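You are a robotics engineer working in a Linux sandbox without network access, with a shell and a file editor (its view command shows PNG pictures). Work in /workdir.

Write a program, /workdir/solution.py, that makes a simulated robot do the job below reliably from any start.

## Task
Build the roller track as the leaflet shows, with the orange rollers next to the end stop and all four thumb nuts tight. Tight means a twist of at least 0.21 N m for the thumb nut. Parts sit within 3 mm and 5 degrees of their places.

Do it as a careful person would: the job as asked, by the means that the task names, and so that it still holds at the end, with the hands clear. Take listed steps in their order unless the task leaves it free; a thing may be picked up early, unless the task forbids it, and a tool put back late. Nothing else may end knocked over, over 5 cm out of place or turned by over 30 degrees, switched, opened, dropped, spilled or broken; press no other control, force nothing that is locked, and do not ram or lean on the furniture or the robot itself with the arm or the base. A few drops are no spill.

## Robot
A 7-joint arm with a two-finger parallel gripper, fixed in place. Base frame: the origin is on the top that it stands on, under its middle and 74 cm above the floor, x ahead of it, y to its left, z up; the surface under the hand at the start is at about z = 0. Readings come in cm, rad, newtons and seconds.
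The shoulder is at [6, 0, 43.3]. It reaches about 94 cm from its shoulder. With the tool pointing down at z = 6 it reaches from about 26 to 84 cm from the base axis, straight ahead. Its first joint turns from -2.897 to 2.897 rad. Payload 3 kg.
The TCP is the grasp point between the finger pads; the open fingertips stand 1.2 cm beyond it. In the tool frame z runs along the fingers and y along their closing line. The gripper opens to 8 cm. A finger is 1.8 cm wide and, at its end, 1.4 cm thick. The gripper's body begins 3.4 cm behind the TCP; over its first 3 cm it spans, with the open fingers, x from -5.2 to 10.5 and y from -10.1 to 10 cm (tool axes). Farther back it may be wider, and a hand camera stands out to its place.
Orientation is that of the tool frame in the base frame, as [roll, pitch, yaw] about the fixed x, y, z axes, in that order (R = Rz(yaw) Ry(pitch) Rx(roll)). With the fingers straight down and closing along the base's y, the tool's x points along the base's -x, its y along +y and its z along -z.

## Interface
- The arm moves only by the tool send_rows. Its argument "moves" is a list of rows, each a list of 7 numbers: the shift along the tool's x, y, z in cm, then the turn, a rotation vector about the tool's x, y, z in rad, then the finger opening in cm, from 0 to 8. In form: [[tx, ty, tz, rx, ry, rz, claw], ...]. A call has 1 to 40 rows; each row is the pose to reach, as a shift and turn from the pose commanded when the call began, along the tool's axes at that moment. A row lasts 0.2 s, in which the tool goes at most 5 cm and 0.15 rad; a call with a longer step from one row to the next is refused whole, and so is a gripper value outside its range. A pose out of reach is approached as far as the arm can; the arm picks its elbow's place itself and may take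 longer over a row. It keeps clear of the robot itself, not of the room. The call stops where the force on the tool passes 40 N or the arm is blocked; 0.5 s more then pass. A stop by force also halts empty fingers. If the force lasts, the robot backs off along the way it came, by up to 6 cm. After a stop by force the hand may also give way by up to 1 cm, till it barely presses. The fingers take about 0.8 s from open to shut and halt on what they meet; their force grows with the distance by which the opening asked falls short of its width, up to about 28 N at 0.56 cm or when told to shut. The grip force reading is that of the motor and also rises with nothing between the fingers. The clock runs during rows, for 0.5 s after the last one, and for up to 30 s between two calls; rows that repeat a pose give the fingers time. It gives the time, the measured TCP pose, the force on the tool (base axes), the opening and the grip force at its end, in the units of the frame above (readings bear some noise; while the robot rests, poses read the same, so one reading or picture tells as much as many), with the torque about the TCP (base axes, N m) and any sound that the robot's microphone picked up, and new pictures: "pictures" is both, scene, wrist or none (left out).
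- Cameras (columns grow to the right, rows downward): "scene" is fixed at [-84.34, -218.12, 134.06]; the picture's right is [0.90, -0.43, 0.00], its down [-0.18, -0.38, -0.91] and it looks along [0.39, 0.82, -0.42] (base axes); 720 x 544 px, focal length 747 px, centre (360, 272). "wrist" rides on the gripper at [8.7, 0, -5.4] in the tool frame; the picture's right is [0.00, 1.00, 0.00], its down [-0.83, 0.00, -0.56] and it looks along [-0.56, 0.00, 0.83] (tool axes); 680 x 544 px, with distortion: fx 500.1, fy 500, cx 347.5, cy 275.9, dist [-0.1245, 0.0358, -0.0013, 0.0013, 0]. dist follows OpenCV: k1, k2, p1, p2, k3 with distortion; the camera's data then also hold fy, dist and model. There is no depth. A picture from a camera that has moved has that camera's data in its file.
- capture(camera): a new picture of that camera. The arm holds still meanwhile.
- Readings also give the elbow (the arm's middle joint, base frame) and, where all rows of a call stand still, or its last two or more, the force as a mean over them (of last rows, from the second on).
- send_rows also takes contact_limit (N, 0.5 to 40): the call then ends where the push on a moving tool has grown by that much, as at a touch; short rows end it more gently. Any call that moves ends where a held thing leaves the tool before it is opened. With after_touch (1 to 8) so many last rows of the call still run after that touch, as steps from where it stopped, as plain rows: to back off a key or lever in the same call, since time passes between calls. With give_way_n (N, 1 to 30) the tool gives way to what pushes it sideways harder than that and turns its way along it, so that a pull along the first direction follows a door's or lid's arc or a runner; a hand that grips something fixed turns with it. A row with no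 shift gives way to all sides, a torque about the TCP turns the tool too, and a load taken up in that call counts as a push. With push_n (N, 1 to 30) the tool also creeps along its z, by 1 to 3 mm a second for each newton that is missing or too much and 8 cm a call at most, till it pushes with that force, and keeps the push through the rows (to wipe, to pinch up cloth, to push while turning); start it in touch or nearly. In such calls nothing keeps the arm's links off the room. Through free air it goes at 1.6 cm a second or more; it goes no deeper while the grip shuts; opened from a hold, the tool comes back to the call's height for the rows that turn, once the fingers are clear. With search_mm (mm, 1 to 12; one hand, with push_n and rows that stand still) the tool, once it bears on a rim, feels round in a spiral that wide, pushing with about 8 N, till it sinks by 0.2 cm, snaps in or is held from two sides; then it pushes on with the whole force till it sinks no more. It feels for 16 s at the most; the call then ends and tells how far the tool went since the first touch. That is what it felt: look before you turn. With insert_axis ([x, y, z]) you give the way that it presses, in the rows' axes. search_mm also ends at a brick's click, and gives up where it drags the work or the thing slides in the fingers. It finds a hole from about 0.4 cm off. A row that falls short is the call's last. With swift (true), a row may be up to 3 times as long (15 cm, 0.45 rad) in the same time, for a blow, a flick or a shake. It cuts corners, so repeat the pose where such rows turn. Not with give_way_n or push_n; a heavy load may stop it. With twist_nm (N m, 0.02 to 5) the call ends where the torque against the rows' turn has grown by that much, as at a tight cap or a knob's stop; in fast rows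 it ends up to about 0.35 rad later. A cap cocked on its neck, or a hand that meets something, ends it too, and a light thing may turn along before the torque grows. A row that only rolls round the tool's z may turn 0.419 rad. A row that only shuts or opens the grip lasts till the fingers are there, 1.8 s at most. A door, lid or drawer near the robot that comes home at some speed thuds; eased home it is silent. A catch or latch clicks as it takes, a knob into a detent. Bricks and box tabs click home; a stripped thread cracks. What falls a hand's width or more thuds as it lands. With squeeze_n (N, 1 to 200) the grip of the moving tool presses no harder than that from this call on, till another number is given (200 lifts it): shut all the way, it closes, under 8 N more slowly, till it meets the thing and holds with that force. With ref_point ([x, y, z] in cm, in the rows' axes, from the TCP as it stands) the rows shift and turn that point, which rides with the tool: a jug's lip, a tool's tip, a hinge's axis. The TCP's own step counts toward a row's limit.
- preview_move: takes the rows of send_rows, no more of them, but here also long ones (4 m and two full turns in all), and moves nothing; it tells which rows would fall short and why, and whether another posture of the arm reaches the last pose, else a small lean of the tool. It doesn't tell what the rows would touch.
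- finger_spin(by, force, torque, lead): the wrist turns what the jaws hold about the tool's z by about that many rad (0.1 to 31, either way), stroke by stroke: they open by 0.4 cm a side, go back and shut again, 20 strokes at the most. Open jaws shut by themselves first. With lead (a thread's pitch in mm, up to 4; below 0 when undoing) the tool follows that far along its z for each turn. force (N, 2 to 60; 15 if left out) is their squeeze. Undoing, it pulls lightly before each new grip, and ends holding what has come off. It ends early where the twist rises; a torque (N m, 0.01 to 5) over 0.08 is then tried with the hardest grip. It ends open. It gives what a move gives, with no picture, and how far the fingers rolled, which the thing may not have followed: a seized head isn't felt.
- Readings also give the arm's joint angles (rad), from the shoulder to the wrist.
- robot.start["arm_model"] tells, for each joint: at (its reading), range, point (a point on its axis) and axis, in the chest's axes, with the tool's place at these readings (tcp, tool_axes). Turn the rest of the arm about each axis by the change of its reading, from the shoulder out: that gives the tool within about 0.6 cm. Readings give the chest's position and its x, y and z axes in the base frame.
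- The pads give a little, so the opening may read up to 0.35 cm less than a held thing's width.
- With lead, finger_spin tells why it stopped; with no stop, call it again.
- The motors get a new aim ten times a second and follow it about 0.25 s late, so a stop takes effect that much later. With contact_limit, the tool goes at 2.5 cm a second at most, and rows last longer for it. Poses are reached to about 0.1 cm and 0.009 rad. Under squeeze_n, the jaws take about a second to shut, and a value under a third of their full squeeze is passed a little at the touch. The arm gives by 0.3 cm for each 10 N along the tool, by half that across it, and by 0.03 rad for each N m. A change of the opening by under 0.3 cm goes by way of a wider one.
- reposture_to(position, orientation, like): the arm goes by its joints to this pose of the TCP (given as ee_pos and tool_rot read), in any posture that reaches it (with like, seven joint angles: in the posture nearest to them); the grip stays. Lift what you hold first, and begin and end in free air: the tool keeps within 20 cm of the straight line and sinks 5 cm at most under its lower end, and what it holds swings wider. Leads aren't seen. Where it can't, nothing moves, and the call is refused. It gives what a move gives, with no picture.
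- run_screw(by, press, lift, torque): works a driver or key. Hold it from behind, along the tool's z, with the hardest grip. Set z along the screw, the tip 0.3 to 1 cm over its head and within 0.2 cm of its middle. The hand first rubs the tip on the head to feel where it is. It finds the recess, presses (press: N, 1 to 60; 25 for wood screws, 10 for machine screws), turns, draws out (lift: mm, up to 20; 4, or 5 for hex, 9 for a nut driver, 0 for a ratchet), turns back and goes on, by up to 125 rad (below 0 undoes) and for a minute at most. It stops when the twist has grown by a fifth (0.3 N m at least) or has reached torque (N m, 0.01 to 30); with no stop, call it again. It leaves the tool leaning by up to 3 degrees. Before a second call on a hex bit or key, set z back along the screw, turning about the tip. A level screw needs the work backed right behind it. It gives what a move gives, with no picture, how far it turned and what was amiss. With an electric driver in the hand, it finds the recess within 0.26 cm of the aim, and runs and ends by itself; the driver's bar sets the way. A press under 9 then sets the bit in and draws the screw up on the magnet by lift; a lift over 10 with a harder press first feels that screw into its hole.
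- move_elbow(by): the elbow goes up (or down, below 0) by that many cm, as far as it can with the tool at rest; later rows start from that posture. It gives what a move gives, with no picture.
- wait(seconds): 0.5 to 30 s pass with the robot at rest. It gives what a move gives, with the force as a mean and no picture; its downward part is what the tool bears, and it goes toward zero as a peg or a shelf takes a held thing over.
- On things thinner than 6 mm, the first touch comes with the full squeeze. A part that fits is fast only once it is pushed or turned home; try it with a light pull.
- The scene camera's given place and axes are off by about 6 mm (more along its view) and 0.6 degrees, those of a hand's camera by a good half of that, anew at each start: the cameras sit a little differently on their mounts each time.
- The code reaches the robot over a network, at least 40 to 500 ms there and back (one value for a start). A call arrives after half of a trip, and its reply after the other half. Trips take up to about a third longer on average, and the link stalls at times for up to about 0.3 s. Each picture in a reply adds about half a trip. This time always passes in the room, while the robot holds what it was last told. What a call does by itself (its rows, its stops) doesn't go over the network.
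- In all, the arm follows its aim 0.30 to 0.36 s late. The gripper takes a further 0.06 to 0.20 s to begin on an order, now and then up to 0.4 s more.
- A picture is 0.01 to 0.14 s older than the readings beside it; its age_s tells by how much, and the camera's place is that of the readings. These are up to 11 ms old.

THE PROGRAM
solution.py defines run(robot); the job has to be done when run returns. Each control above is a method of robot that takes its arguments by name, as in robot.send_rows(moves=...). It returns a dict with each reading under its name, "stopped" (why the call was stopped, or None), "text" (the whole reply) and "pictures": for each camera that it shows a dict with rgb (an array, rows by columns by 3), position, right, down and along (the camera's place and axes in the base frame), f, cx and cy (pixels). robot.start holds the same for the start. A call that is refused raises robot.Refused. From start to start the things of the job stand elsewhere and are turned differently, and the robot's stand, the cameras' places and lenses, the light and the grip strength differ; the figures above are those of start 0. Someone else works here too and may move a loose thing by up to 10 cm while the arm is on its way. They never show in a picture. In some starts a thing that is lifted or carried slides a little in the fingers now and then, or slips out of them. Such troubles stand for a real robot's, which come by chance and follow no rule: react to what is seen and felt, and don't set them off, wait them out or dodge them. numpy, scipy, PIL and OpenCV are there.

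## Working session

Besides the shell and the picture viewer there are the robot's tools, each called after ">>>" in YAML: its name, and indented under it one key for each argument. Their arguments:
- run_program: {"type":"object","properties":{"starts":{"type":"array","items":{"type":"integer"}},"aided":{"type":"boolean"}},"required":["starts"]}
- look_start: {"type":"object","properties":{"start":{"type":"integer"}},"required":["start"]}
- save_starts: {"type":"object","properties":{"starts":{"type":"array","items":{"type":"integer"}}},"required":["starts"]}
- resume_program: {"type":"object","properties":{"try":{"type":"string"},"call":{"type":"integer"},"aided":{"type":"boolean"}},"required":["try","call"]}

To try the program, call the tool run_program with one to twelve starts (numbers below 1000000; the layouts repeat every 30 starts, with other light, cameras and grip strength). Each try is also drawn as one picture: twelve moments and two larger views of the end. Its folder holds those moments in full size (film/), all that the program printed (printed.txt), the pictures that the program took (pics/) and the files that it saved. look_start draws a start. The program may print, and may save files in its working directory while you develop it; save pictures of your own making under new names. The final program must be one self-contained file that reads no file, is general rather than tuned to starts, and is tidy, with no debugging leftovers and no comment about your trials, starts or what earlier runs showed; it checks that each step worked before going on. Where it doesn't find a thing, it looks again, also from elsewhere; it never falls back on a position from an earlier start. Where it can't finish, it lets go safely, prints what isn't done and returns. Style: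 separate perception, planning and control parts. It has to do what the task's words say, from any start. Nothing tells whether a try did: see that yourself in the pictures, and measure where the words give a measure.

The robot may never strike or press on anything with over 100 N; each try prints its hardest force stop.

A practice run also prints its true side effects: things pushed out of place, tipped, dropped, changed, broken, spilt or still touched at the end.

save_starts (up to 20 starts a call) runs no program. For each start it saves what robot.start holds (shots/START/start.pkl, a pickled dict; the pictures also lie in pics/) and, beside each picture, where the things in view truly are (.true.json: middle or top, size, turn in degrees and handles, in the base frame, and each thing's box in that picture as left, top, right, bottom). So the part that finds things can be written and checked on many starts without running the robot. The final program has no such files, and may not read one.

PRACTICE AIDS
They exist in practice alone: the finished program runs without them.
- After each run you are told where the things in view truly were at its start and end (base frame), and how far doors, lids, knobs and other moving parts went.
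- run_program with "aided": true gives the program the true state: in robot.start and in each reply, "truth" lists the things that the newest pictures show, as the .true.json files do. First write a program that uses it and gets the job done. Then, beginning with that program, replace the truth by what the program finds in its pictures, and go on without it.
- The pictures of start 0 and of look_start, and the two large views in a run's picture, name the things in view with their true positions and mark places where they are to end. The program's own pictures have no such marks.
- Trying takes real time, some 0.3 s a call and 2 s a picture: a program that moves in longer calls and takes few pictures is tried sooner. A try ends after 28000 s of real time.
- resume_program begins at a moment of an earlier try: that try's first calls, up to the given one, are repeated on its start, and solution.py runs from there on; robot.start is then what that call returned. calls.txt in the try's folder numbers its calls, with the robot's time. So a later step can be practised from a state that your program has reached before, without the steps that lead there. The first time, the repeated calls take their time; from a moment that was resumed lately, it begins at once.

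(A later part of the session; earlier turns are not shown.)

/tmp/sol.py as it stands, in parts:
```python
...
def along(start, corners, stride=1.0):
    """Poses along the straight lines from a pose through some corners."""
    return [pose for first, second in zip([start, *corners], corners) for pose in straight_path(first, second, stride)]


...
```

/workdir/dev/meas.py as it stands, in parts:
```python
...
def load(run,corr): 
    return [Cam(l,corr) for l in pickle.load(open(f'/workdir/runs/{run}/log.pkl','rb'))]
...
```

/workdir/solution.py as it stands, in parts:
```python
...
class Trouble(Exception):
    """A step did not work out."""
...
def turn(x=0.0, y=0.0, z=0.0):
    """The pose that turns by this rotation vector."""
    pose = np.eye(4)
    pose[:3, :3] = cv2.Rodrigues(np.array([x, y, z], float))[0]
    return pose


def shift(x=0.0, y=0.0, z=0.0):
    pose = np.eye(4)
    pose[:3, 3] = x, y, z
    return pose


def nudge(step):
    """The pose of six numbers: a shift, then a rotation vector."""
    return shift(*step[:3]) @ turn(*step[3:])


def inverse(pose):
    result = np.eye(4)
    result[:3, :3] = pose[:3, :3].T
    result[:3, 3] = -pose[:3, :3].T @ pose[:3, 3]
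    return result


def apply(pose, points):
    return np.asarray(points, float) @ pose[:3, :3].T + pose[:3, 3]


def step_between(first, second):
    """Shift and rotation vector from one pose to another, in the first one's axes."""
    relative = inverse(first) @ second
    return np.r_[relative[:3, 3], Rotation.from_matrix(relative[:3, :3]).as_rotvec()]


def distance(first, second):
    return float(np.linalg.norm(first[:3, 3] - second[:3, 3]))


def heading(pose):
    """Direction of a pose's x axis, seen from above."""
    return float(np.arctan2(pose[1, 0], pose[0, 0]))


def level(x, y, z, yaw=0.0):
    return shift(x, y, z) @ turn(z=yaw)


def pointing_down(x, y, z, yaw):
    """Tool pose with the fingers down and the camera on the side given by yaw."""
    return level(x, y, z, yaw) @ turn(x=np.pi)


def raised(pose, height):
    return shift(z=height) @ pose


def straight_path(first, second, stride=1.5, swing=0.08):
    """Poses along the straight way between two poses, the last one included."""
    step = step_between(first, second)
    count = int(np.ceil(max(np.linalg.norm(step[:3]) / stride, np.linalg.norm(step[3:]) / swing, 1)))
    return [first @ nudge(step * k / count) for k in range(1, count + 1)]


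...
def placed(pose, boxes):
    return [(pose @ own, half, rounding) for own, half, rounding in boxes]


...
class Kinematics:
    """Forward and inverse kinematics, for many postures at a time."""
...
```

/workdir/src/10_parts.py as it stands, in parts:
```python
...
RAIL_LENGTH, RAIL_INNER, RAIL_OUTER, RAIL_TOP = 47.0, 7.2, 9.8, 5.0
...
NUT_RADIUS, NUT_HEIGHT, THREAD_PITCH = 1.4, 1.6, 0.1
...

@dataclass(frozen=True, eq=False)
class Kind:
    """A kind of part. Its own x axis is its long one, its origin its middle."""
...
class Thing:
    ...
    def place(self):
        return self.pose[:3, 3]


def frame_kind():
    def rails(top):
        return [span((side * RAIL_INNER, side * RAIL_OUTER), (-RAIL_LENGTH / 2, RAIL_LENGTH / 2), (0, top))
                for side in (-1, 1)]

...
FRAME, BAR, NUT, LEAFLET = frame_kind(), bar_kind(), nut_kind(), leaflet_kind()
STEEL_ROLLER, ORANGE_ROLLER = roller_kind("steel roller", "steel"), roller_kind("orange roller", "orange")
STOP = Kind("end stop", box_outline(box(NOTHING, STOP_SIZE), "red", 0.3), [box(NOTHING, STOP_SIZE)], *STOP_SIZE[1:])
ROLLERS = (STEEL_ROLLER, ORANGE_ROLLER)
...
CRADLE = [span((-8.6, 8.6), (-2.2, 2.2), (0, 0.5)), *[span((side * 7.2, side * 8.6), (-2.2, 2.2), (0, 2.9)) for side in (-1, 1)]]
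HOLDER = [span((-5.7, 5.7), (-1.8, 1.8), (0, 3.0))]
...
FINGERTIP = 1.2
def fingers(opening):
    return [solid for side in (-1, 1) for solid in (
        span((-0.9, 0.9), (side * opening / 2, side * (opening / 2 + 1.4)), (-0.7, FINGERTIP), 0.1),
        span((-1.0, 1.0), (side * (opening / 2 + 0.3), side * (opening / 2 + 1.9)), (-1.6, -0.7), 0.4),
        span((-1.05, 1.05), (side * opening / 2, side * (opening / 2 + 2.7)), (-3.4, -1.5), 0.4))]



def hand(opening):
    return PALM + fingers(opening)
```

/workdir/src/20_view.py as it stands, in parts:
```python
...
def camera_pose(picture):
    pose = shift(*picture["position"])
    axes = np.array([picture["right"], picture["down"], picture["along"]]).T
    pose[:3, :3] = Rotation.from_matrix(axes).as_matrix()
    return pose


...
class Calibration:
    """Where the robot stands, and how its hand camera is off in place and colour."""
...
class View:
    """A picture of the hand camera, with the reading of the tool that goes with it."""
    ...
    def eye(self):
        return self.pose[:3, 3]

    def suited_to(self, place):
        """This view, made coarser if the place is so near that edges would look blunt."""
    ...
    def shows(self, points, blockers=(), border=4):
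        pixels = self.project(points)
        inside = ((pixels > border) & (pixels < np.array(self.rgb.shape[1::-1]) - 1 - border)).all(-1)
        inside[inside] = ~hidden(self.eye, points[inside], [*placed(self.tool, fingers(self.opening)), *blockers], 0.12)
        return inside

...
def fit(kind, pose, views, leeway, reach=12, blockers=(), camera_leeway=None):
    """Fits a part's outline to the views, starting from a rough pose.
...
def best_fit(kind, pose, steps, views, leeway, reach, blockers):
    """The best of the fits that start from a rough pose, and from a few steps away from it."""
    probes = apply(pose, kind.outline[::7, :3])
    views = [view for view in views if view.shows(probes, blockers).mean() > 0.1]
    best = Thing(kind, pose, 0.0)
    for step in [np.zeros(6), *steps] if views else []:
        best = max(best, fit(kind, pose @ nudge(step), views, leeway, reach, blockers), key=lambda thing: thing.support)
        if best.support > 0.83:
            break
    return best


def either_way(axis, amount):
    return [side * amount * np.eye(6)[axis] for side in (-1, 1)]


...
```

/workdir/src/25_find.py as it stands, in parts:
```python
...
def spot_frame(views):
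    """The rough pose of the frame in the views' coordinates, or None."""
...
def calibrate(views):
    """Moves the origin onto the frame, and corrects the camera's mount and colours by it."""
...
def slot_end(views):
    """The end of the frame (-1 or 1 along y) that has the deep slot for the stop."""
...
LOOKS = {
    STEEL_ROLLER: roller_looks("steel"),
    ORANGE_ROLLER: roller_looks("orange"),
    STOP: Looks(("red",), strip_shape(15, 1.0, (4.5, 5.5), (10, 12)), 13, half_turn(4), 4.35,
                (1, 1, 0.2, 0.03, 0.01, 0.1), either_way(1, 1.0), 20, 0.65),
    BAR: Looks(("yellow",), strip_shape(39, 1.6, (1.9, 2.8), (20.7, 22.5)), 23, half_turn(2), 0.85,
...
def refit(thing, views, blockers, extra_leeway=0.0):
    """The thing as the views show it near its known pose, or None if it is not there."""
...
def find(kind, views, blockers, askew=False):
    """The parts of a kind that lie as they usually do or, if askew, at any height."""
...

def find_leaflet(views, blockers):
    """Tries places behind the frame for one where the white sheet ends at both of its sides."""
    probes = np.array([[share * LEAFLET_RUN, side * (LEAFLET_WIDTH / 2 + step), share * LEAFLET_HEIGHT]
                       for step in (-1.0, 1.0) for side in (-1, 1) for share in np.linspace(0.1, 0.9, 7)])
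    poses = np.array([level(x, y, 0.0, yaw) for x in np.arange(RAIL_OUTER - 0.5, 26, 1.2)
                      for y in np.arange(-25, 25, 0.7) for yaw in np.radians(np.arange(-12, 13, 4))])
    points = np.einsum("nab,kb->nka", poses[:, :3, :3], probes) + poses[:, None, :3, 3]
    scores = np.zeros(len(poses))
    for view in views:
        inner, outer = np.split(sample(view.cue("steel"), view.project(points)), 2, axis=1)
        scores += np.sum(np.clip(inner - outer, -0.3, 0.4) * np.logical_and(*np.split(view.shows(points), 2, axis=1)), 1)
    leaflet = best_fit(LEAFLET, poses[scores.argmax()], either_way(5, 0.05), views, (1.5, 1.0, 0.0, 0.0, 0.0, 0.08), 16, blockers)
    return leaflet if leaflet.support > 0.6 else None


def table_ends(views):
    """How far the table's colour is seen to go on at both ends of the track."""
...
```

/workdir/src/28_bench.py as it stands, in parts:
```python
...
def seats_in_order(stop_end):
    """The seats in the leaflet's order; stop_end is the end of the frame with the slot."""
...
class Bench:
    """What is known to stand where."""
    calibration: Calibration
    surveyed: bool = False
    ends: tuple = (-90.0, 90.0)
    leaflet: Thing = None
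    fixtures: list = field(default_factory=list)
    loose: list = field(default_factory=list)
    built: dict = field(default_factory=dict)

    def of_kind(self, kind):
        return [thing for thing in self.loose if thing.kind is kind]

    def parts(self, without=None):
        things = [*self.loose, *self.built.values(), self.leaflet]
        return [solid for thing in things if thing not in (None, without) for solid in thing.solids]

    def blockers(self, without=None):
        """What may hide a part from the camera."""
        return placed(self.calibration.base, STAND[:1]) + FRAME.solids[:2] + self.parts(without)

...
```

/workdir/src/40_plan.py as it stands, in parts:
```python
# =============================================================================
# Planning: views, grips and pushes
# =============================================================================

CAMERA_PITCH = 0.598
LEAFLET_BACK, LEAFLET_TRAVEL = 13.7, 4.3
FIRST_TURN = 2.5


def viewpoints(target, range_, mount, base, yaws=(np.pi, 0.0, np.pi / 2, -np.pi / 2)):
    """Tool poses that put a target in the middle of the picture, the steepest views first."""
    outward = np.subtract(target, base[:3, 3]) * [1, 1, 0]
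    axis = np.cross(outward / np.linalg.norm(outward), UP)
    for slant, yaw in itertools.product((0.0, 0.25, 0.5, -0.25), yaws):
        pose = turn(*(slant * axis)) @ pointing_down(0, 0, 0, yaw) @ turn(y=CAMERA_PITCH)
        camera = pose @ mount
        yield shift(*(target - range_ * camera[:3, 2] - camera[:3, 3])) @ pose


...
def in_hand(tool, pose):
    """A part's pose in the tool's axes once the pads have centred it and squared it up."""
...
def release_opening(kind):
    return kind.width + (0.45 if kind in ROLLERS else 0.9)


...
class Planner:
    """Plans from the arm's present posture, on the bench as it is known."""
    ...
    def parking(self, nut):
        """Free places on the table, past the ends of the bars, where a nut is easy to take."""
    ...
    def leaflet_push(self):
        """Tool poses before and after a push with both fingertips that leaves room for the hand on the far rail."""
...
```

View /workdir/start0/pics/000_scene.png

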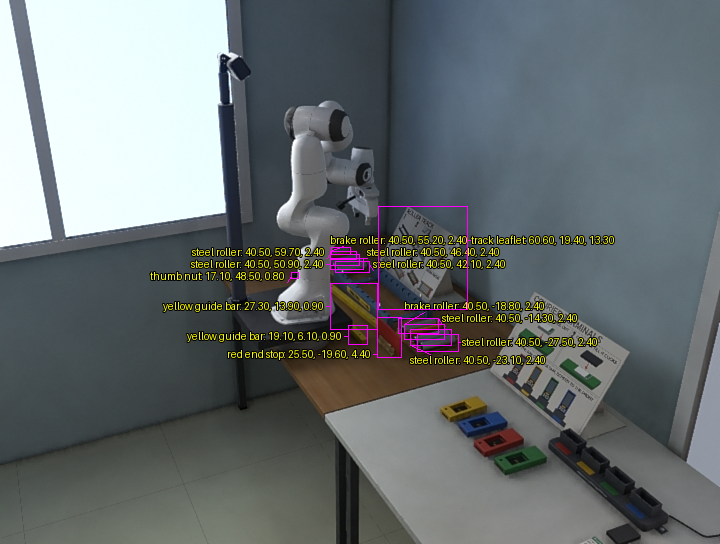

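```bash
cd /workdir; cat > src/50_arm.py <<'EOF'
# =============================================================================
# Control: moving the arm
# =============================================================================

class Slipped(Trouble):
    """The held part has left the fingers."""


def pose_of(reply):
    pose = shift(*reply["ee_pos"])
    pose[:3, :3] = Rotation.from_euler("xyz", reply["tool_rot"]).as_matrix()
    return pose


def is_small(step, length, angle):
    return np.linalg.norm(step[:3]) < length and np.linalg.norm(step[3:]) < angle


def eased_path(first, second, stride, swing):
    """Poses along a straight way that begins and ends at half speed."""
    step = step_between(first, second)
    count = int(np.ceil(max(np.linalg.norm(step[:3]) / stride, np.linalg.norm(step[3:]) / swing, 1)))
    return [first @ nudge(step * min(k + 0.5, count) / count) for k in range(count + 1)]


class Arm:
    """The robot's controls in track coordinates. Every call checks that a held part is still there."""
    MOST_ROWS = 40

    def __init__(self, robot, calibration):
        self.robot, self.calibration, self.state = robot, calibration, robot.start
        self.mount = inverse(pose_of(self.state)) @ camera_pose(self.state["pictures"]["wrist"])
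        self.opening, self.load = 8.0, None
        self._command = pose_of(self.state)

    @property
    def base(self):
        return self.calibration.base @ shift(*self.calibration.tool_offset)

    @property
    def pose(self):
        return self.base @ pose_of(self.state)

    @property
    def aim(self):
        """The pose that the robot was last told to hold; its rows count from there."""
        return self.base @ self._command

    @property
    def joints(self):
        return np.array(self.state["joint angles"])

    @property
    def gap(self):
        return self.state["finger_gap"]

    @property
    def twist(self):
        """The torque with which the tool turns something about its own z axis."""
        return -float(np.dot(self.state["torque"], pose_of(self.state)[:3, 2]))

    def _call(self, control, aim, **arguments):
        """Runs a control that should end at the aim, and tells whether it was stopped."""
        try:
            self.state = control(**arguments)
        except self.robot.Refused as refusal:
            raise Trouble(f"the robot refused a move: {refusal}") from refusal
        stopped = bool(self.state["stopped"])
        lag = step_between(aim, self.pose)
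        followed = not stopped and "push_n" not in arguments and is_small(lag, 0.5, 0.04)
        self._command = inverse(self.base) @ aim @ nudge(lag * (0.3 if followed else 1.0))
        if self.load and (self.gap < 0.6 * self.load.width - 0.1 or "left the tool" in self.state["text"]):
            kind, self.load = self.load, None
            raise Slipped(f"the {kind.name} slipped out of the fingers")
        return stopped

    def _send(self, steps, **options):
        rows = [[*map(float, step), float(self.opening)] for step in steps]
        return self._call(self.robot.send_rows, self.aim @ nudge(steps[-1]), moves=rows, **options)

    def through(self, poses, **options):
        """Moves through poses that lie a row apart, and tells whether that was stopped."""
        for first in range(0, len(poses), self.MOST_ROWS):
            if self._send([step_between(self.aim, pose) for pose in poses[first:first + self.MOST_ROWS]], **options):
                return True
        return False

    def move(self, goal):
        """Goes straight to a pose through free air."""
        if is_small(step_between(self.aim, goal), 0.02, 0.002):
            return
        pace = 0.7 if self.load else 1.0
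        if self.through(eased_path(self.aim, goal, 3.5 * pace, 0.13 * pace)):
            raise Trouble(f"the arm was stopped on its way: {self.state['stopped']}")
        if not is_small(step_between(self.pose, goal), 1.5, 0.08):
            raise Trouble("the arm fell short of a pose")

    def swing(self, goal, posture):
        told = inverse(self.base) @ goal
        if self._call(self.robot.reposture_to, goal, position=told[:3, 3].tolist(), like=posture.tolist(),
                      orientation=Rotation.from_matrix(told[:3, :3]).as_euler("xyz").tolist()):
            raise Trouble(f"the arm was stopped on its way: {self.state['stopped']}")

    def travel(self, route):
        for leg in route.legs:
            if leg.posture is None:
                self.move(leg.pose)
            else:
                self.swing(leg.pose, leg.posture)

    def settle(self, goal, tolerance=0.04):
        """Goes to a pose, and takes out what the readings show of an error."""
        self.move(goal)
        for _ in range(4):
            error = step_between(self.pose, goal)
            if is_small(error, tolerance, tolerance / 12) or not is_small(error, 2.0, 0.1):
                break
            self._send([error])
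            self._command = pose_of(self.state)

    def creep(self, goal, stride=0.15, limit=6.0):
        """Goes slowly towards a pose, and tells whether a touch ended that."""
        return self.through(straight_path(self.aim, goal, stride, stride / 10), contact_limit=limit)

    def rub(self, corners, push, stride):
        """Moves through some corners while the tool keeps pushing along its z axis."""
        return self._send([step_between(self.aim, pose) for pose in along(self.aim, corners, stride)][:self.MOST_ROWS],
                          push_n=push)

    def feel_for_hole(self, push=8.0, width_mm=4.0):
        return self._send([np.zeros(6)] * 5, push_n=push, search_mm=width_mm)

    def roll(self, angle, lead=0.0, pace=0.32, **options):
        """Turns about the tool's z axis, going forward by the lead for each whole turn."""
        angles = np.linspace(0, angle, int(np.ceil(abs(angle) / pace)) + 1)[1:]
        return self._send([np.array([0, 0, lead * share / (2 * np.pi), 0, 0, share]) for share in angles], **options)

    def rest(self):
        self._call(self.robot.wait, self.aim, seconds=0.5)

    def open_to(self, opening):
        self.load = None
        if abs(opening - self.opening) > 0.01:
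            self.opening = opening
            self._send([np.zeros(6)])

    def grip(self, kind):
        """Shuts the fingers, and tells whether they hold something as wide as this kind of part."""
        self.opening = 0.0
        self._send([np.zeros(6)] * 2)
        self.load = kind if -0.4 < self.gap - kind.width < 0.3 else None
        return self.load is not None

    def look(self):
        picture = self.robot.capture(camera="wrist")["pictures"]["wrist"]
        return View(picture, pose_of(self.state), self.gap, self.calibration)

EOF
cat > src/55_scout.py <<'EOF'

# =============================================================================
# Control: looking round
# =============================================================================

OVERVIEW = [(-6, -42), (-6, -21), (-6, 0), (-6, 21), (-6, 42), (-22, 42)]
CLOSER_VIEW = [*[(2, y) for y in range(-45, 50, 15)], *[(-17, y) for y in range(45, -50, -15)],
               (-32, -40), (-32, 35), (-32, 52), (-12, 56)]


class Scout:
    """Takes the camera round, and keeps the bench up to date with what it shows."""

    def __init__(self, arm, kinematics, bench):
        self.arm, self.kinematics, self.bench = arm, kinematics, bench

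    def planner(self):
        self.kinematics.base = self.arm.base
        return Planner(self.kinematics, self.bench, self.arm.joints, self.arm.aim)

    def look_from(self, poses):
        """A list with the view from the first of the poses that can be reached; else an empty one."""
        for pose in poses:
            route = self.planner().route(pose, hand(self.arm.opening))
            if route:
                self.arm.travel(route)
                return [self.arm.look()]
        return []

    def look_at(self, places, range_):
        self.arm.open_to(8.0)
        return [view for place in places
                for view in self.look_from(viewpoints(np.r_[place, 0][:3], range_, self.arm.mount, self.arm.base))]

    def survey(self):
        """Finds the frame, and then everything round it."""
        self._find_frame()
        views = self.look_at(OVERVIEW, 46)
        frame = fit(FRAME, np.eye(4), views, (1, 1, 0, 0, 0, 0.03), 14)
        self.bench.calibration.base = inverse(frame.pose) @ self.bench.calibration.base
        self.bench.ends = table_ends(views)
        self.find_leaflet()
        self.bench.surveyed = True
        for end, yaw in itertools.product((1, -1), np.pi * np.array([0.5, 1.0, 1.5, 0.0])):
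            views += self.look_from([pointing_down(0, end * 17.5, 14, yaw)])
        if calibrate(views) < 0.5:
            raise Trouble("the frame does not look as it should")
        self.bench.seats = seats_in_order(slot_end(views))
        self.find_leaflet()
        for kind in LOOKS:
            self._note(kind, views)
        for kind in LOOKS:
            self.search(kind)

    def _find_frame(self):
        self.arm.move(raised(self.arm.aim, max(0.0, 42 - self.arm.aim[2, 3])))
        views = []
        for place in ((38, 0), (32, -28), (32, 28), (52, 0), (10, -42), (10, 42)):
            views += self.look_at([place], 60)
            frame = spot_frame(views) if views else None
            if frame is not None:
                self.bench.calibration.base = inverse(frame)
                return
        raise Trouble("the blue frame is nowhere to be seen")

    def find_leaflet(self):
        views = []
        for y, range_, slant in ((0, 42, 0.2), (0, 52, 0.35), (-12, 42, 0.2), (12, 42, 0.2)):
            pose = aimed(pointing_down(0, 0, 0, np.pi) @ turn(y=slant), np.array([14, y, 8]), range_, self.arm.mount)
            views += self.look_from([pose])
            leaflet = find_leaflet(views, FRAME.solids) if views else None
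            if leaflet:
                self.bench.leaflet = leaflet
                return
        raise Trouble("the leaflet is nowhere to be seen")

    def _note(self, kind, views, askew=False):
        """Adds the parts of a kind that the views show and that were missing."""
        bench = self.bench
        known = [*bench.loose, *bench.built.values()]
        found = [thing for thing in find(kind, views, bench.blockers(), askew) if not any(thing.meets(other) for other in known)]
        for thing in found[:bench.missing(kind)]:
            bench.add(thing)

    def search(self, kind, near=None):
        """Looks for the missing parts of a kind: first round a place, then all over the table."""
        rounds = [(OVERVIEW, 50), (CLOSER_VIEW, 33)]
        if near is not None:
            rounds = [([near[:2] + step for step in ((0, 0), (0, -9), (0, 9))], 38), *rounds]
        for places, range_ in rounds:
            if self.bench.missing(kind):
                views = self.look_at(places, range_)
                for askew in (False, True):
                    if views and self.bench.missing(kind):
                        self._note(kind, views, askew)

    def look_again(self, thing):
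        """Corrects a part's pose by a new picture, and tells whether it was there."""
        found = refit(thing, [self.arm.look()], self.bench.blockers(thing))
        if found:
            thing.pose = found.pose
        return found is not None

    def look_at_held(self, kind, held):
        """A part's pose in the tool's axes as a new picture shows it; as it was, if that shows too little."""
        view = self.arm.look()
        found = find_held(Thing(kind, view.tool @ held), view)
        return held if found is None else inverse(view.tool) @ found.pose

EOF
cat > src/60_job.py <<'EOF'

# =============================================================================
# Control: handling the parts
# =============================================================================

TIGHT_ENOUGH = 0.31  # N m; well over the 0.21 that is asked for
TURNING_HEIGHT = RAIL_TOP + BAR.height + FINGERTIP + 0.35
TRIES = 10


class Lost(Trouble):
    """A part is not where it was thought to be."""

    def __init__(self, thing, place):
        super().__init__(f"the {thing.kind.name} is not where it was")
        self.thing, self.place = thing, place


class Hands:
    """Takes, sets down, drags and turns single parts."""

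    def __init__(self, arm, scout, bench):
        self.arm, self.scout, self.bench = arm, scout, bench
        self.held = None

    def go(self, goal, opening, then=()):
        self.arm.open_to(min(opening, self.arm.opening))
        route = self.scout.planner().route(goal, hand(opening), then)
        if route is None:
            raise Trouble("there is no clear way for the hand")
        self.arm.travel(route)
        self.arm.open_to(opening)

    def _correction(self, thing):
        """How a part lies now against how it was thought to, by a look from close by."""
        before = thing.pose
        if not self.scout.look_again(thing):
            raise Lost(thing, thing.place)
        return thing.pose @ inverse(before)

    def take(self, transfer):
        arm, thing = self.arm, transfer.thing
        self.go(transfer.hover, transfer.grip.opening, [transfer.grip.pose, *transfer.lift])
        correction = self._correction(thing)
        grip = correction @ transfer.grip.pose
        arm.settle(grip @ shift(z=-(FINGERTIP + thing.kind.height / 2 + 0.4)))
        arm.creep(grip, 0.35, 8.0)
        if distance(arm.pose, grip) > 0.4 or not arm.grip(thing.kind):
            arm.open_to(transfer.grip.opening)
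            arm.move(correction @ transfer.hover)
            raise Lost(thing, thing.place)
        self.held = in_hand(arm.pose, thing.pose)
        self.bench.loose.remove(thing)
        for corner in transfer.lift:
            arm.move(correction @ corner)
        self.held = self.scout.look_at_held(thing.kind, self.held)

    def carry(self, seat, goal):
        planner = self.scout.planner()
        route = planner.carry(seat, goal, self.held, self.arm.joints, self.arm.aim)
        if route is None:
            raise Trouble(f"there is no clear way for the {seat.kind.name}")
        self.arm.travel(route)

    def _height_over(self, goal):
        return (self.arm.pose @ self.held)[2, 3] - goal[2, 3]

    def _line_up(self, seat, goal, clearance):
        self.held = self.scout.look_at_held(seat.kind, self.held)
        self.arm.settle(raised(goal, seat.entry + clearance) @ inverse(self.held))

    def insert(self, seat, goal):
        """Lowers the held part onto its seat; where it catches, it is eased to and fro."""
        arm = self.arm
        for _ in range(4):
            self._line_up(seat, goal, 0.5)
            tool = goal @ inverse(self.held)
            arm.creep(raised(tool, -0.3), 0.15, 5.0)
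            for amount in (0.15, 0.3):
                if self._height_over(goal) > 0.25:
                    steps = [amount * side * goal[:3, axis] for axis in (0, 1) for side in (-1, 1, 0)]
                    arm.rub([shift(*step) @ arm.aim for step in steps], 4.0, 0.07)
            if self._height_over(goal) < 0.25:
                return
            arm.move(raised(tool, seat.entry + 1.2))
        raise Trouble(f"the {seat.kind.name} does not go onto its seat")

    def let_go(self, kind, rise=6.0):
        self.arm.open_to(release_opening(kind))
        self.arm.move(raised(self.arm.aim, rise))

    def start_nut(self, seat, goal):
        """Sets the held nut on its stud, and turns it until the thread has taken."""
        arm = self.arm
        for _ in range(4):
            self._line_up(seat, goal, 0.4)
            arm.feel_for_hole()
            if self._height_over(goal) < seat.entry - 0.22:
                arm.roll(FIRST_TURN, pace=0.2, push_n=3.0)
                return
            arm.move(raised(goal, seat.entry + 1.0) @ inverse(self.held))
        raise Trouble("the thumb nut does not go onto its stud")

    def _regrip_nut(self, seat):
        """Turns the open hand back as far as it can go, grips the nut, and tells how far it can turn that."""
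        arm, opening = self.arm, release_opening(NUT)
        arm.open_to(opening)
        on_stud = lambda: pointing_down(*seat.pose[:2, 3], TURNING_HEIGHT, heading(arm.aim))
        arm.move(on_stud())
        back = self.scout.planner().stroke(arm.aim, hand(opening), -LONGEST_STROKE)
        if back:
            arm.roll(back)
        arm.settle(on_stud(), 0.06)
        free = arm.twist
        if not arm.grip(NUT):
            raise Trouble("the thumb nut is not on its stud")
        return free, self.scout.planner().stroke(arm.aim, hand(opening), LONGEST_STROKE)

    def tighten_nut(self, seat):
        """Runs a nut down stroke by stroke, then tightens it in small steps until the twist is enough."""
        arm, turned = self.arm, 0.0
        while turned < 2.5 * 2 * np.pi * seat.entry / THREAD_PITCH:
            free, stroke = self._regrip_nut(seat)
            if stroke < 0.5:
                raise Trouble("the hand has no room to turn the thumb nut")
            turned += stroke
            arm.roll(stroke - 0.3, THREAD_PITCH, twist_nm=0.2)
            for _ in range(10):
                if arm.twist - free < 0.1:
                    break
                if arm.twist - free > TIGHT_ENOUGH:
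                    arm.rest()
                    if arm.twist - free > TIGHT_ENOUGH - 0.03:
                        return
                arm.roll(0.09)
        raise Trouble("the thumb nut does not get tight")

    def drag(self, drag):
        arm, thing = self.arm, drag.thing
        self.go(drag.hover, 0.0, [drag.touch, drag.end])
        correction = self._correction(thing)
        touch, end = correction @ drag.touch, correction @ drag.end
        arm.settle(touch @ shift(z=-0.7), 0.08)
        if not arm.creep(touch @ shift(z=0.6), 0.12, 5.0):
            arm.move(drag.hover)
            raise Lost(thing, thing.place)
        step = end[:3, 3] - touch[:3, 3]
        arm.rub([shift(*step) @ arm.aim], 9.0, 0.6)
        arm.move(end @ shift(z=-4))
        raise Lost(thing, thing.place + step)

    def push_leaflet(self):
        """Slides the leaflet back a little, where it leaves no room for the hand over the far rail."""
        push = self.scout.planner().leaflet_push()
        if push:
            before, after = push
            self.go(before, 8.0, [after])
            self.arm.creep(after, 0.25, 15.0)
            self.arm.move(before)
            self.scout.find_leaflet()


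# =============================================================================
# The job
# =============================================================================

class Job:
    def __init__(self, robot):
        self.bench = Bench(Calibration())
        self.arm = Arm(robot, self.bench.calibration)
        self.scout = Scout(self.arm, Kinematics(robot.start), self.bench)
        self.hands = Hands(self.arm, self.scout, self.bench)

    def build(self):
        self.scout.survey()
        for seat in self.bench.seats:
            if seat.kind is BAR and seat.pose[0, 3] > 0:
                self.hands.push_leaflet()
            for _ in range(TRIES):
                if seat not in self.bench.built:
                    self._try(seat)
            if seat not in self.bench.built:
                raise Trouble(f"there is no {seat.name}")
        self.arm.move(raised(self.arm.aim, 12))

    def _try(self, seat):
        """Takes one step towards filling a seat, and sets things right after trouble."""
        try:
            self._advance(seat)
        except Lost as lost:
            self.bench.loose.remove(lost.thing)
            self.scout.search(lost.thing.kind, lost.place)
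        except Slipped as trouble:
            print(f"Trouble: {trouble}.")
            place = (self.arm.pose @ self.hands.held)[:3, 3]
            self.arm.move(raised(self.arm.aim, 6))
            for kind in LOOKS:
                self.scout.search(kind, place)

    def _advance(self, seat):
        planner = self.scout.planner()
        buried = [nut for nut in self.bench.of_kind(NUT) if seat.kind in ROLLERS and in_frame(nut.place)]
        for nut in buried:
            transfer = planner.transfer([nut], planner.parking(nut))
            if transfer:
                return self._move_part(transfer)
        things = self.bench.of_kind(seat.kind)
        if not things:
            return self.scout.search(seat.kind)
        transfer = planner.transfer(things, [seat])
        for thing in things if seat.kind is NUT else []:
            transfer = transfer or planner.transfer([thing], planner.parking(thing))
        if transfer:
            return self._move_part(transfer)
        drag = planner.drag(things, [seat]) if seat.kind in (BAR, NUT) else None
        if drag is None:
            raise Trouble(f"the hand cannot get at a {seat.kind.name}")
        return self.hands.drag(drag)

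    def _move_part(self, transfer):
        hands, seat, goal = self.hands, transfer.seat, transfer.goal
        hands.take(transfer)
        hands.carry(seat, goal)
        if seat.kind is NUT and seat.built_in:
            hands.start_nut(seat, goal)
            hands.tighten_nut(seat)
        else:
            hands.insert(seat, goal)
        hands.let_go(seat.kind)
        thing = Thing(seat.kind, goal)
        if seat.built_in:
            self.bench.built[seat] = thing
        else:
            self.bench.add(thing)
        if not self.scout.look_again(Thing(seat.kind, goal)):
            print("not seen", seat.name)


def run(robot):
    job = Job(robot)
    try:
        job.build()
    except Trouble as trouble:
        print(f"Stopped: {trouble}.")
EOF
python - <<'EOF'
import re
def sub(f,a,b,n=1):
    s=open(f).read(); assert a in s,(f,a); open(f,'w').write(s.replace(a,b,n))
sub('src/40_plan.py','''FIRST_TURN = 2.5
''','''FIRST_TURN, LONGEST_STROKE = 2.5, 5.1


def aimed(turned, target, range_, mount):
    """The tool pose, turned like this, that has a target in the middle of the picture."""
    camera = turned @ mount
    return shift(*(target - range_ * camera[:3, 2] - camera[:3, 3])) @ turned
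''')
sub('src/40_plan.py','''        pose = turn(*(slant * axis)) @ pointing_down(0, 0, 0, yaw) @ turn(y=CAMERA_PITCH)
        camera = pose @ mount
        yield shift(*(target - range_ * camera[:3, 2] - camera[:3, 3])) @ pose
''','''        yield aimed(turn(*(slant * axis)) @ pointing_down(0, 0, 0, yaw) @ turn(y=CAMERA_PITCH), target, range_, mount)
''')
sub('src/10_parts.py','''        return self.pose[:3, 3]
''','''        return self.pose[:3, 3]

    def meets(self, other):
        """Whether the middle of this thing lies in the other one, so that both cannot be real."""
        local = apply(inverse(other.pose), self.place)
        return bool((np.abs(local) < np.abs(other.kind.outline[:, :3]).max(0) + 0.4 * min(self.kind.width, self.kind.height)).all())
''')
sub('src/28_bench.py','''    built: dict = field(default_factory=dict)

''','''    seats: list = field(default_factory=list)
    built: dict = field(default_factory=dict)

    def add(self, thing):
        """Notes a loose part; one that stands as it was delivered has a holder under it."""
        self.loose.append(thing)
        if thing.kind in DELIVERED_IN and abs(thing.place[2] - LOOKS[thing.kind].usual_height) < 0.3:
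            self.fixtures += placed(level(*thing.place[:2], 0.0, heading(thing.pose)), DELIVERED_IN[thing.kind])

    def missing(self, kind):
        """How many parts of a kind are still needed and have not been found."""
        return sum(seat.kind is kind and seat not in self.built for seat in self.seats) - len(self.of_kind(kind))

''')
sub('src/28_bench.py','''@dataclass(frozen=True, eq=False)
class Seat:''','''

# =============================================================================
# What is known of the bench
# =============================================================================

DELIVERED_IN = {STEEL_ROLLER: CRADLE, ORANGE_ROLLER: CRADLE, STOP: HOLDER}


def in_frame(place):
    return abs(place[0]) < RAIL_OUTER and abs(place[1]) < RAIL_LENGTH / 2 + 1.5


@dataclass(frozen=True, eq=False)
class Seat:''')
sub('src/25_find.py','''def find_leaflet(''','''def find_held(thing, view):
    """The part in the fingers, where it may have slid or tipped between the pads; or None."""
    steps = [*either_way(0, 0.5), *either_way(2, 0.4), *either_way(4, 0.06), *either_way(0, 1.0), *either_way(2, 0.9)]
    close = view.suited_to(apply(view.tool, [4, 0, 0]))
    found = best_fit(thing.kind, thing.pose, steps, [close], (0.5, 0.03, 0.15, 0, 0.02, 0.003), 8, ())
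    return found if found.support > 0.55 else None


def find_leaflet(''')
sub('src/20_view.py','''if view.shows(probes, blockers).mean() > 0.1]''','''if view.shows(probes, blockers).mean() > 0.08]''')
EOF
cat > dev/wrap.py <<'EOF'


# ---- development wrapper (not part of the final program) ----
import pickle, traceback, time as _time
_LOG = []; _run = run; _OUT = open('trace.txt', 'w'); _J = {}
def _say(*a):
    arm = _J['job'].arm
    _OUT.write('[%4.0f c%d] ' % (arm.state['t'], _J['calls']) + ' '.join(str(x) for x in a) + '\n'); _OUT.flush()
def _r(v, n=2): return np.round(np.asarray(v, float), n).tolist()
def _ser(t): return None if t is None else (t.kind.name, t.pose.copy(), t.support)
def _snap(tag, **kw):
    j = _J['job']; b = j.bench; c = b.calibration
    _LOG.append(dict(tag=tag, t=j.arm.state['t'], call=_J['calls'], pics=_J['pics'], cal=(c.base.copy(), c.camera.copy(), c.tool_offset.copy(), c.cast.copy()),
                     loose=[_ser(t) for t in b.loose], built={s.name: _ser(t) for s, t in b.built.items()}, leaflet=_ser(b.leaflet), fixtures=list(b.fixtures), ends=b.ends,
                     joints=j.arm.joints, aim=j.arm.aim, pose=j.arm.pose, held=j.hands.held, **kw))
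class _Spy:
    def __init__(s, robot): s._r = robot; s.start = robot.start; s.Refused = robot.Refused
    def __getattr__(s, name):
        f = getattr(s._r, name)
        def g(**kw):
            _J['calls'] += 1
            o = f(**kw)
            if name == 'capture':
                _J['pics'] += 1; _J['truth'] = o.get('truth')
                arm = _J['job'].arm
                _LOG.append(dict(tag='pic', n=_J['pics'], call=_J['calls'], reading=pose_of(arm.state), gap=arm.gap, truth=o.get('truth'), meta={k: v for k, v in o['pictures'][kw['camera']].items() if k != 'rgb'}))
            else:
                _LOG.append(dict(tag='call', name=name, call=_J['calls'], kw={k: (v[-1:] + [len(v)] if k == 'moves' else v) for k, v in kw.items()}, o={k: v for k, v in o.items() if k not in ('pictures', 'truth')}))
                if o['stopped'] and not any(k in kw for k in ('contact_limit', 'twist_nm', 'push_n')): _say('  STOP', name, o['stopped'])
                if 'thud' in o['text'] or 'crack' in o['text']: _say('  SOUND', o['text'][-200:])
            return o
        return g
def _true(kind, place):
    T = _J.get('truth')
    if not T: return ''
    key = {'steel roller': 'steel', 'orange roller': 'brake', 'end stop': 'stop', 'guide bar': 'bar', 'thumb nut': 'nut', 'leaflet': 'leaflet'}[kind.name]
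    c = [apply(_J['job'].arm.base, t['centre']) for t in T if key in t['name']]
    if not c: return ' (no truth)'
    return ' err %s' % _r(place - min(c, key=lambda p: np.linalg.norm(p - place)))
def _wrap(cls, name, before=None, after=None):
    f = getattr(cls, name)
    def g(self, *a, **k):
        if before: before(self, *a, **k)
        try: r = f(self, *a, **k)
        except Trouble as e:
            if not getattr(e, 'said', 0): e.said = 1; _say('  !!', name, type(e).__name__, e); _snap('trouble', what=str(e))
            raise
        if after: after(self, r, *a, **k)
        return r
    setattr(cls, name, g)
_D = lambda t: '%s %s y%.2f s%.2f' % (t.kind.name[:7], _r(t.place), heading(t.pose), t.support)
_wrap(Scout, 'survey', after=lambda s, r: (_snap('survey'), _say('survey', [_D(t) for t in s.bench.loose], 'ends', _r(s.bench.ends), 'cam', _r(step_between(np.eye(4), s.bench.calibration.camera), 3))))
_wrap(Scout, 'find_leaflet', after=lambda s, r: _say('leaflet', _D(s.bench.leaflet)))
_wrap(Scout, 'search', before=lambda s, k, *a: s.bench.missing(k) and (_snap('search', kind=k.name), _say('search', k.name, a)))
_wrap(Bench, 'add', after=lambda s, r, t: _say('  add', _D(t)))
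_wrap(Job, '_advance', before=lambda s, seat: (_snap('advance', seat=seat.name), _say('ADVANCE', seat.name)))
_wrap(Hands, 'take', before=lambda s, t: _say(' take', _D(t.thing), 'grip', _r(step_between(t.thing.pose @ turn(x=np.pi), t.grip.pose)), t.grip.opening, '->', t.seat.name))
_wrap(Hands, 'drag', before=lambda s, d: _say(' drag', _D(d.thing), _r(d.touch[:3, 3]), _r(d.end[:3, 3] - d.touch[:3, 3])))
_wrap(Arm, 'grip', after=lambda s, r, k: (k is not NUT or s.pose[2, 3] < 7 or not r) and _say('  grip', r, s.gap, s.state['finger_force'], _r(s.pose[:3, 3])))
_wrap(Arm, 'creep', after=lambda s, r, g, *a: _say('  creep', r, 'left', _r(g[:3, 3] - s.pose[:3, 3]), 'F', s.state['force'], 'T', s.state['torque']))
_wrap(Arm, 'rub', after=lambda s, r, *a: _say('  rub', r, _r(s.pose[:3, 3]), 'F', s.state['force']))
_wrap(Arm, 'feel_for_hole', after=lambda s, r: _say('  hole', r, _r((s.pose @ _J['job'].hands.held)[:3, 3]), 'F', s.state['force'], s.state['stopped']))
_wrap(Arm, 'roll', after=lambda s, r, a, *b, **k: a > 0 and _say('  roll %.2f' % a, r, 'z %.2f' % s.pose[2, 3], 'tw %.2f' % s.twist, 'F', s.state['force'], 'q7 %.2f' % s.joints[6]))
_wrap(Arm, 'swing', after=lambda s, r, g, q: np.abs(q - s.joints).max() > .4 and _say('  swing off by', _r(q - s.joints)))
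_wrap(Arm, 'move', after=lambda s, r, g: distance(s.pose, g) > .4 and _say('  move off by', _r(step_between(g, s.pose))))
for _n in ('insert', 'carry', 'start_nut', 'tighten_nut', 'push_leaflet', 'go'): _wrap(Hands, _n)
_wrap(Hands, 'let_go', before=lambda s, k, *a: _say('  let go at', _r((s.arm.pose @ s.held)[:3, 3])))
_refit, _find_held = refit, find_held
def _look_again(self, thing, *a, _f=Scout.look_again):
    before = thing.pose; _snap('again', thing=_ser(thing)); r = _f(self, thing, *a)
    _say('  again', r, 'p%d' % _J['pics'], 'd', _r(step_between(before, thing.pose)[[0, 1, 2, 4, 5]], 2), 's%.2f' % _J.get('sup', 0), _true(thing.kind, thing.place)); return r
Scout.look_again = _look_again
def _best_fit(*a, _f=best_fit, **k):
    r = _f(*a, **k); _J['sup'] = r.support; return r
best_fit = _best_fit
def _held(self, kind, held, _f=Scout.look_at_held):
    _snap('held', kind=kind.name, before=held); r = _f(self, kind, held)
    _say('  held', 'p%d' % _J['pics'], 'd', _r(step_between(held, r), 3), 's%.2f' % _J.get('sup', 0), _true(kind, (self.arm.pose @ r)[:3, 3])); return r
Scout.look_at_held = _held
_init = Job.__init__
def _job_init(self, robot): _J['job'] = self; _init(self, robot)
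Job.__init__ = _job_init
def run(robot):
    _J.update(calls=0, pics=0); t0 = _time.time()
    try: _run(_Spy(robot))
    except BaseException: _OUT.write(traceback.format_exc()); print(traceback.format_exc()[-400:])
    finally:
        j = _J['job']; _snap('end'); _OUT.flush()
        print('built %d, t %.0f, real %.0f, cpu %.0f' % (len(j.bench.built), j.arm.state['t'], _time.time() - t0, _time.process_time()))
        pickle.dump(dict(log=_LOG, start={k: v for k, v in robot.start.items() if k not in ('pictures',)}), open('log.pkl', 'wb'))
EOF
cat > dev/mk.sh <<'EOF'
#!/bin/sh
cd /workdir
cat src/*.py > solution.py
[ "$1" = final ] || cat dev/wrap.py $1 >> solution.py
python -c "import ast;ast.parse(open('solution.py').read())" && python -m pyflakes solution.py 2>/dev/null | head
EOF
chmod +x dev/mk.sh
cat > /tmp/short.py <<'EOF'
_sio = seats_in_order
_adv = Job._try
def _lim(self, seat):
    if len(self.bench.built) >= 3: raise Trouble('enough')
    return _adv(self, seat)
Job._try = _lim
EOF
dev/mk.sh /tmp/short.py; python -c "import solution"
```

```text
(no output)
```

```bash
cd /workdir; wc -l src/*.py solution.py; tail -8 solution.py; python -c "import solution; print('imports')"
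```

```text
   111 src/00_head.py
   195 src/10_parts.py
   250 src/20_view.py
   176 src/25_find.py
    81 src/28_bench.py
    92 src/30_kin.py
   153 src/35_route.py
   268 src/40_plan.py
   157 src/50_arm.py
   109 src/55_scout.py
   244 src/60_job.py
  1932 solution.py
  3768 total
        print('built %d, t %.0f, real %.0f, cpu %.0f' % (len(j.bench.built), j.arm.state['t'], _time.time() - t0, _time.process_time()))
        pickle.dump(dict(log=_LOG, start={k: v for k, v in robot.start.items() if k not in ('pictures',)}), open('log.pkl', 'wb'))
_sio = seats_in_order
_adv = Job._try
def _lim(self, seat):
    if len(self.bench.built) >= 3: raise Trouble('enough')
    return _adv(self, seat)
Job._try = _lim
imports
```

>>> run_program:
  starts: [4,13]
  aided: true

```text
start 4: the program ran to its end; ended at 245 s after 142 calls; force stops 0; side effects: none; picture: runs/017_start4/film.png
truly, at the start (base frame, cm): steel roller middle [40.5, 44.7, 2.4], turned -90.0 degrees; steel roller middle [40.5, 35.9, 2.4], turned -90.0 degrees; steel roller middle [40.5, 31.4, 2.4], turned -90.0 degrees; steel roller middle [40.5, 27.1, 2.4], turned -90.0 degrees; steel roller middle [40.5, -29.3, 2.4], turned -90.0 degrees; steel roller middle [40.5, -38.1, 2.4], turned -90.0 degrees; steel roller middle [40.5, -42.5, 2.4], turned -90.0 degrees; brake roller middle [40.5, 40.2, 2.4], turned -90.0 degrees; brake roller middle [40.5, -33.8, 2.4], turned -90.0 degrees; red end stop middle [25.5, -34.6, 4.4], turned 0.0 degrees; yellow guide bar middle [19.8, -13.3, 0.9], turned -95.0 degrees; yellow guide bar middle [28.5, 5.3, 0.9], turned -89.0 degrees; thumb nut middle [36.1, 51.5, 0.8], turned -114.0 degrees; thumb nut middle [27.2, 39.9, 0.8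], turned 112.0 degrees; thumb nut middle [37.5, 20.7, 0.8], turned 128.0 degrees
truly, at the end (base frame, cm): steel roller middle [39.9, 17.9, 4.2], turned -90.0 degrees; steel roller middle [40.5, 35.9, 2.4], turned -90.0 degrees; steel roller middle [40.5, 31.4, 2.4], turned -90.0 degrees; steel roller middle [40.5, 27.1, 2.4], turned -90.0 degrees; steel roller middle [39.9, 13.3, 4.2], turned -90.0 degrees; steel roller middle [40.5, -38.1, 2.4], turned -90.0 degrees; steel roller middle [39.9, 8.6, 4.2], turned -90.0 degrees; brake roller middle [40.5, 40.2, 2.4], turned -90.0 degrees; brake roller middle [40.5, -33.8, 2.4], turned -90.0 degrees; red end stop middle [25.5, -34.6, 4.4], turned 0.0 degrees; yellow guide bar middle [19.8, -13.3, 0.9], turned -95.0 degrees; yellow guide bar middle [28.5, 5.3, 0.9], turned -89.0 degrees; thumb nut middle [36.1, 51.5, 0.8], turned -114.0 degrees; track leaflet middle [59.9, -3.9, 13.3], turned -90.0 degrees
Stopped: enough.
built 3, t 245, real 250, cpu 32

start 13: the program ran to its end; ended at 604 s after 287 calls; force stops 0; side effects: none; picture: runs/017_start13/film.png
truly, at the start (base frame, cm): steel roller middle [40.5, 59.7, 2.4], turned -90.0 degrees; steel roller middle [40.5, 50.9, 2.4], turned -90.0 degrees; steel roller middle [40.5, 46.3, 2.4], turned -90.0 degrees; steel roller middle [40.5, 42.1, 2.4], turned -90.0 degrees; steel roller middle [40.5, -14.3, 2.4], turned -90.0 degrees; steel roller middle [40.5, -23.1, 2.4], turned -90.0 degrees; steel roller middle [40.5, -27.5, 2.4], turned -90.0 degrees; brake roller middle [40.5, 55.1, 2.4], turned -90.0 degrees; brake roller middle [40.5, -18.9, 2.4], turned -90.0 degrees; red end stop middle [25.5, -19.6, 4.4],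 turned 0.0 degrees; yellow guide bar middle [26.5, 11.6, 0.9], turned -83.0 degrees; thumb nut middle [27.5, 61.0, 0.8], turned 139.0 degrees; thumb nut middle [35.2, 34.3, 0.8], turned -91.0 degrees; thumb nut middle [25.3, 38.9, 0.8], turned -179.0 degrees; track leaflet middle [60.9, 16.7, 13.3], turned -92.0 degrees
truly, at the end (base frame, cm): steel roller middle [40.5, 59.7, 2.4], turned -90.0 degrees; steel roller middle [40.5, 50.9, 2.4], turned -90.0 degrees; steel roller middle [40.5, 46.3, 2.4], turned -90.0 degrees; steel roller middle [40.5, 42.1, 2.4], turned -90.0 degrees; steel roller middle [40.0, 32.8, 4.2], turned -90.0 degrees; steel roller middle [40.5, -23.1, 2.4], turned -90.0 degrees; steel roller middle [40.5, -27.5, 2.4], turned -90.0 degrees; brake roller middle [40.5, 55.1, 2.4], turned -90.0 degrees; brake roller middle [40.5, -18.9, 2.4], turned -90.0 degrees; red end stop middle [25.5, -19.6, 4.4], turned 0.0 degrees; yellow guide bar middle [26.5, 11.6, 0.9], turned -83.0 degrees; thumb nut middle [27.5, 61.0, 0.8], turned 139.0 degrees; thumb nut middle [26.0, 47.3, 0.8], turned 178.0 degrees; thumb nut middle [25.3, 38.9, 0.8], turned -179.0 degrees
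not seen parking place
Stopped: there is no steel roller in notch 2.
built 1, t 603, real 571, cpu 121
```

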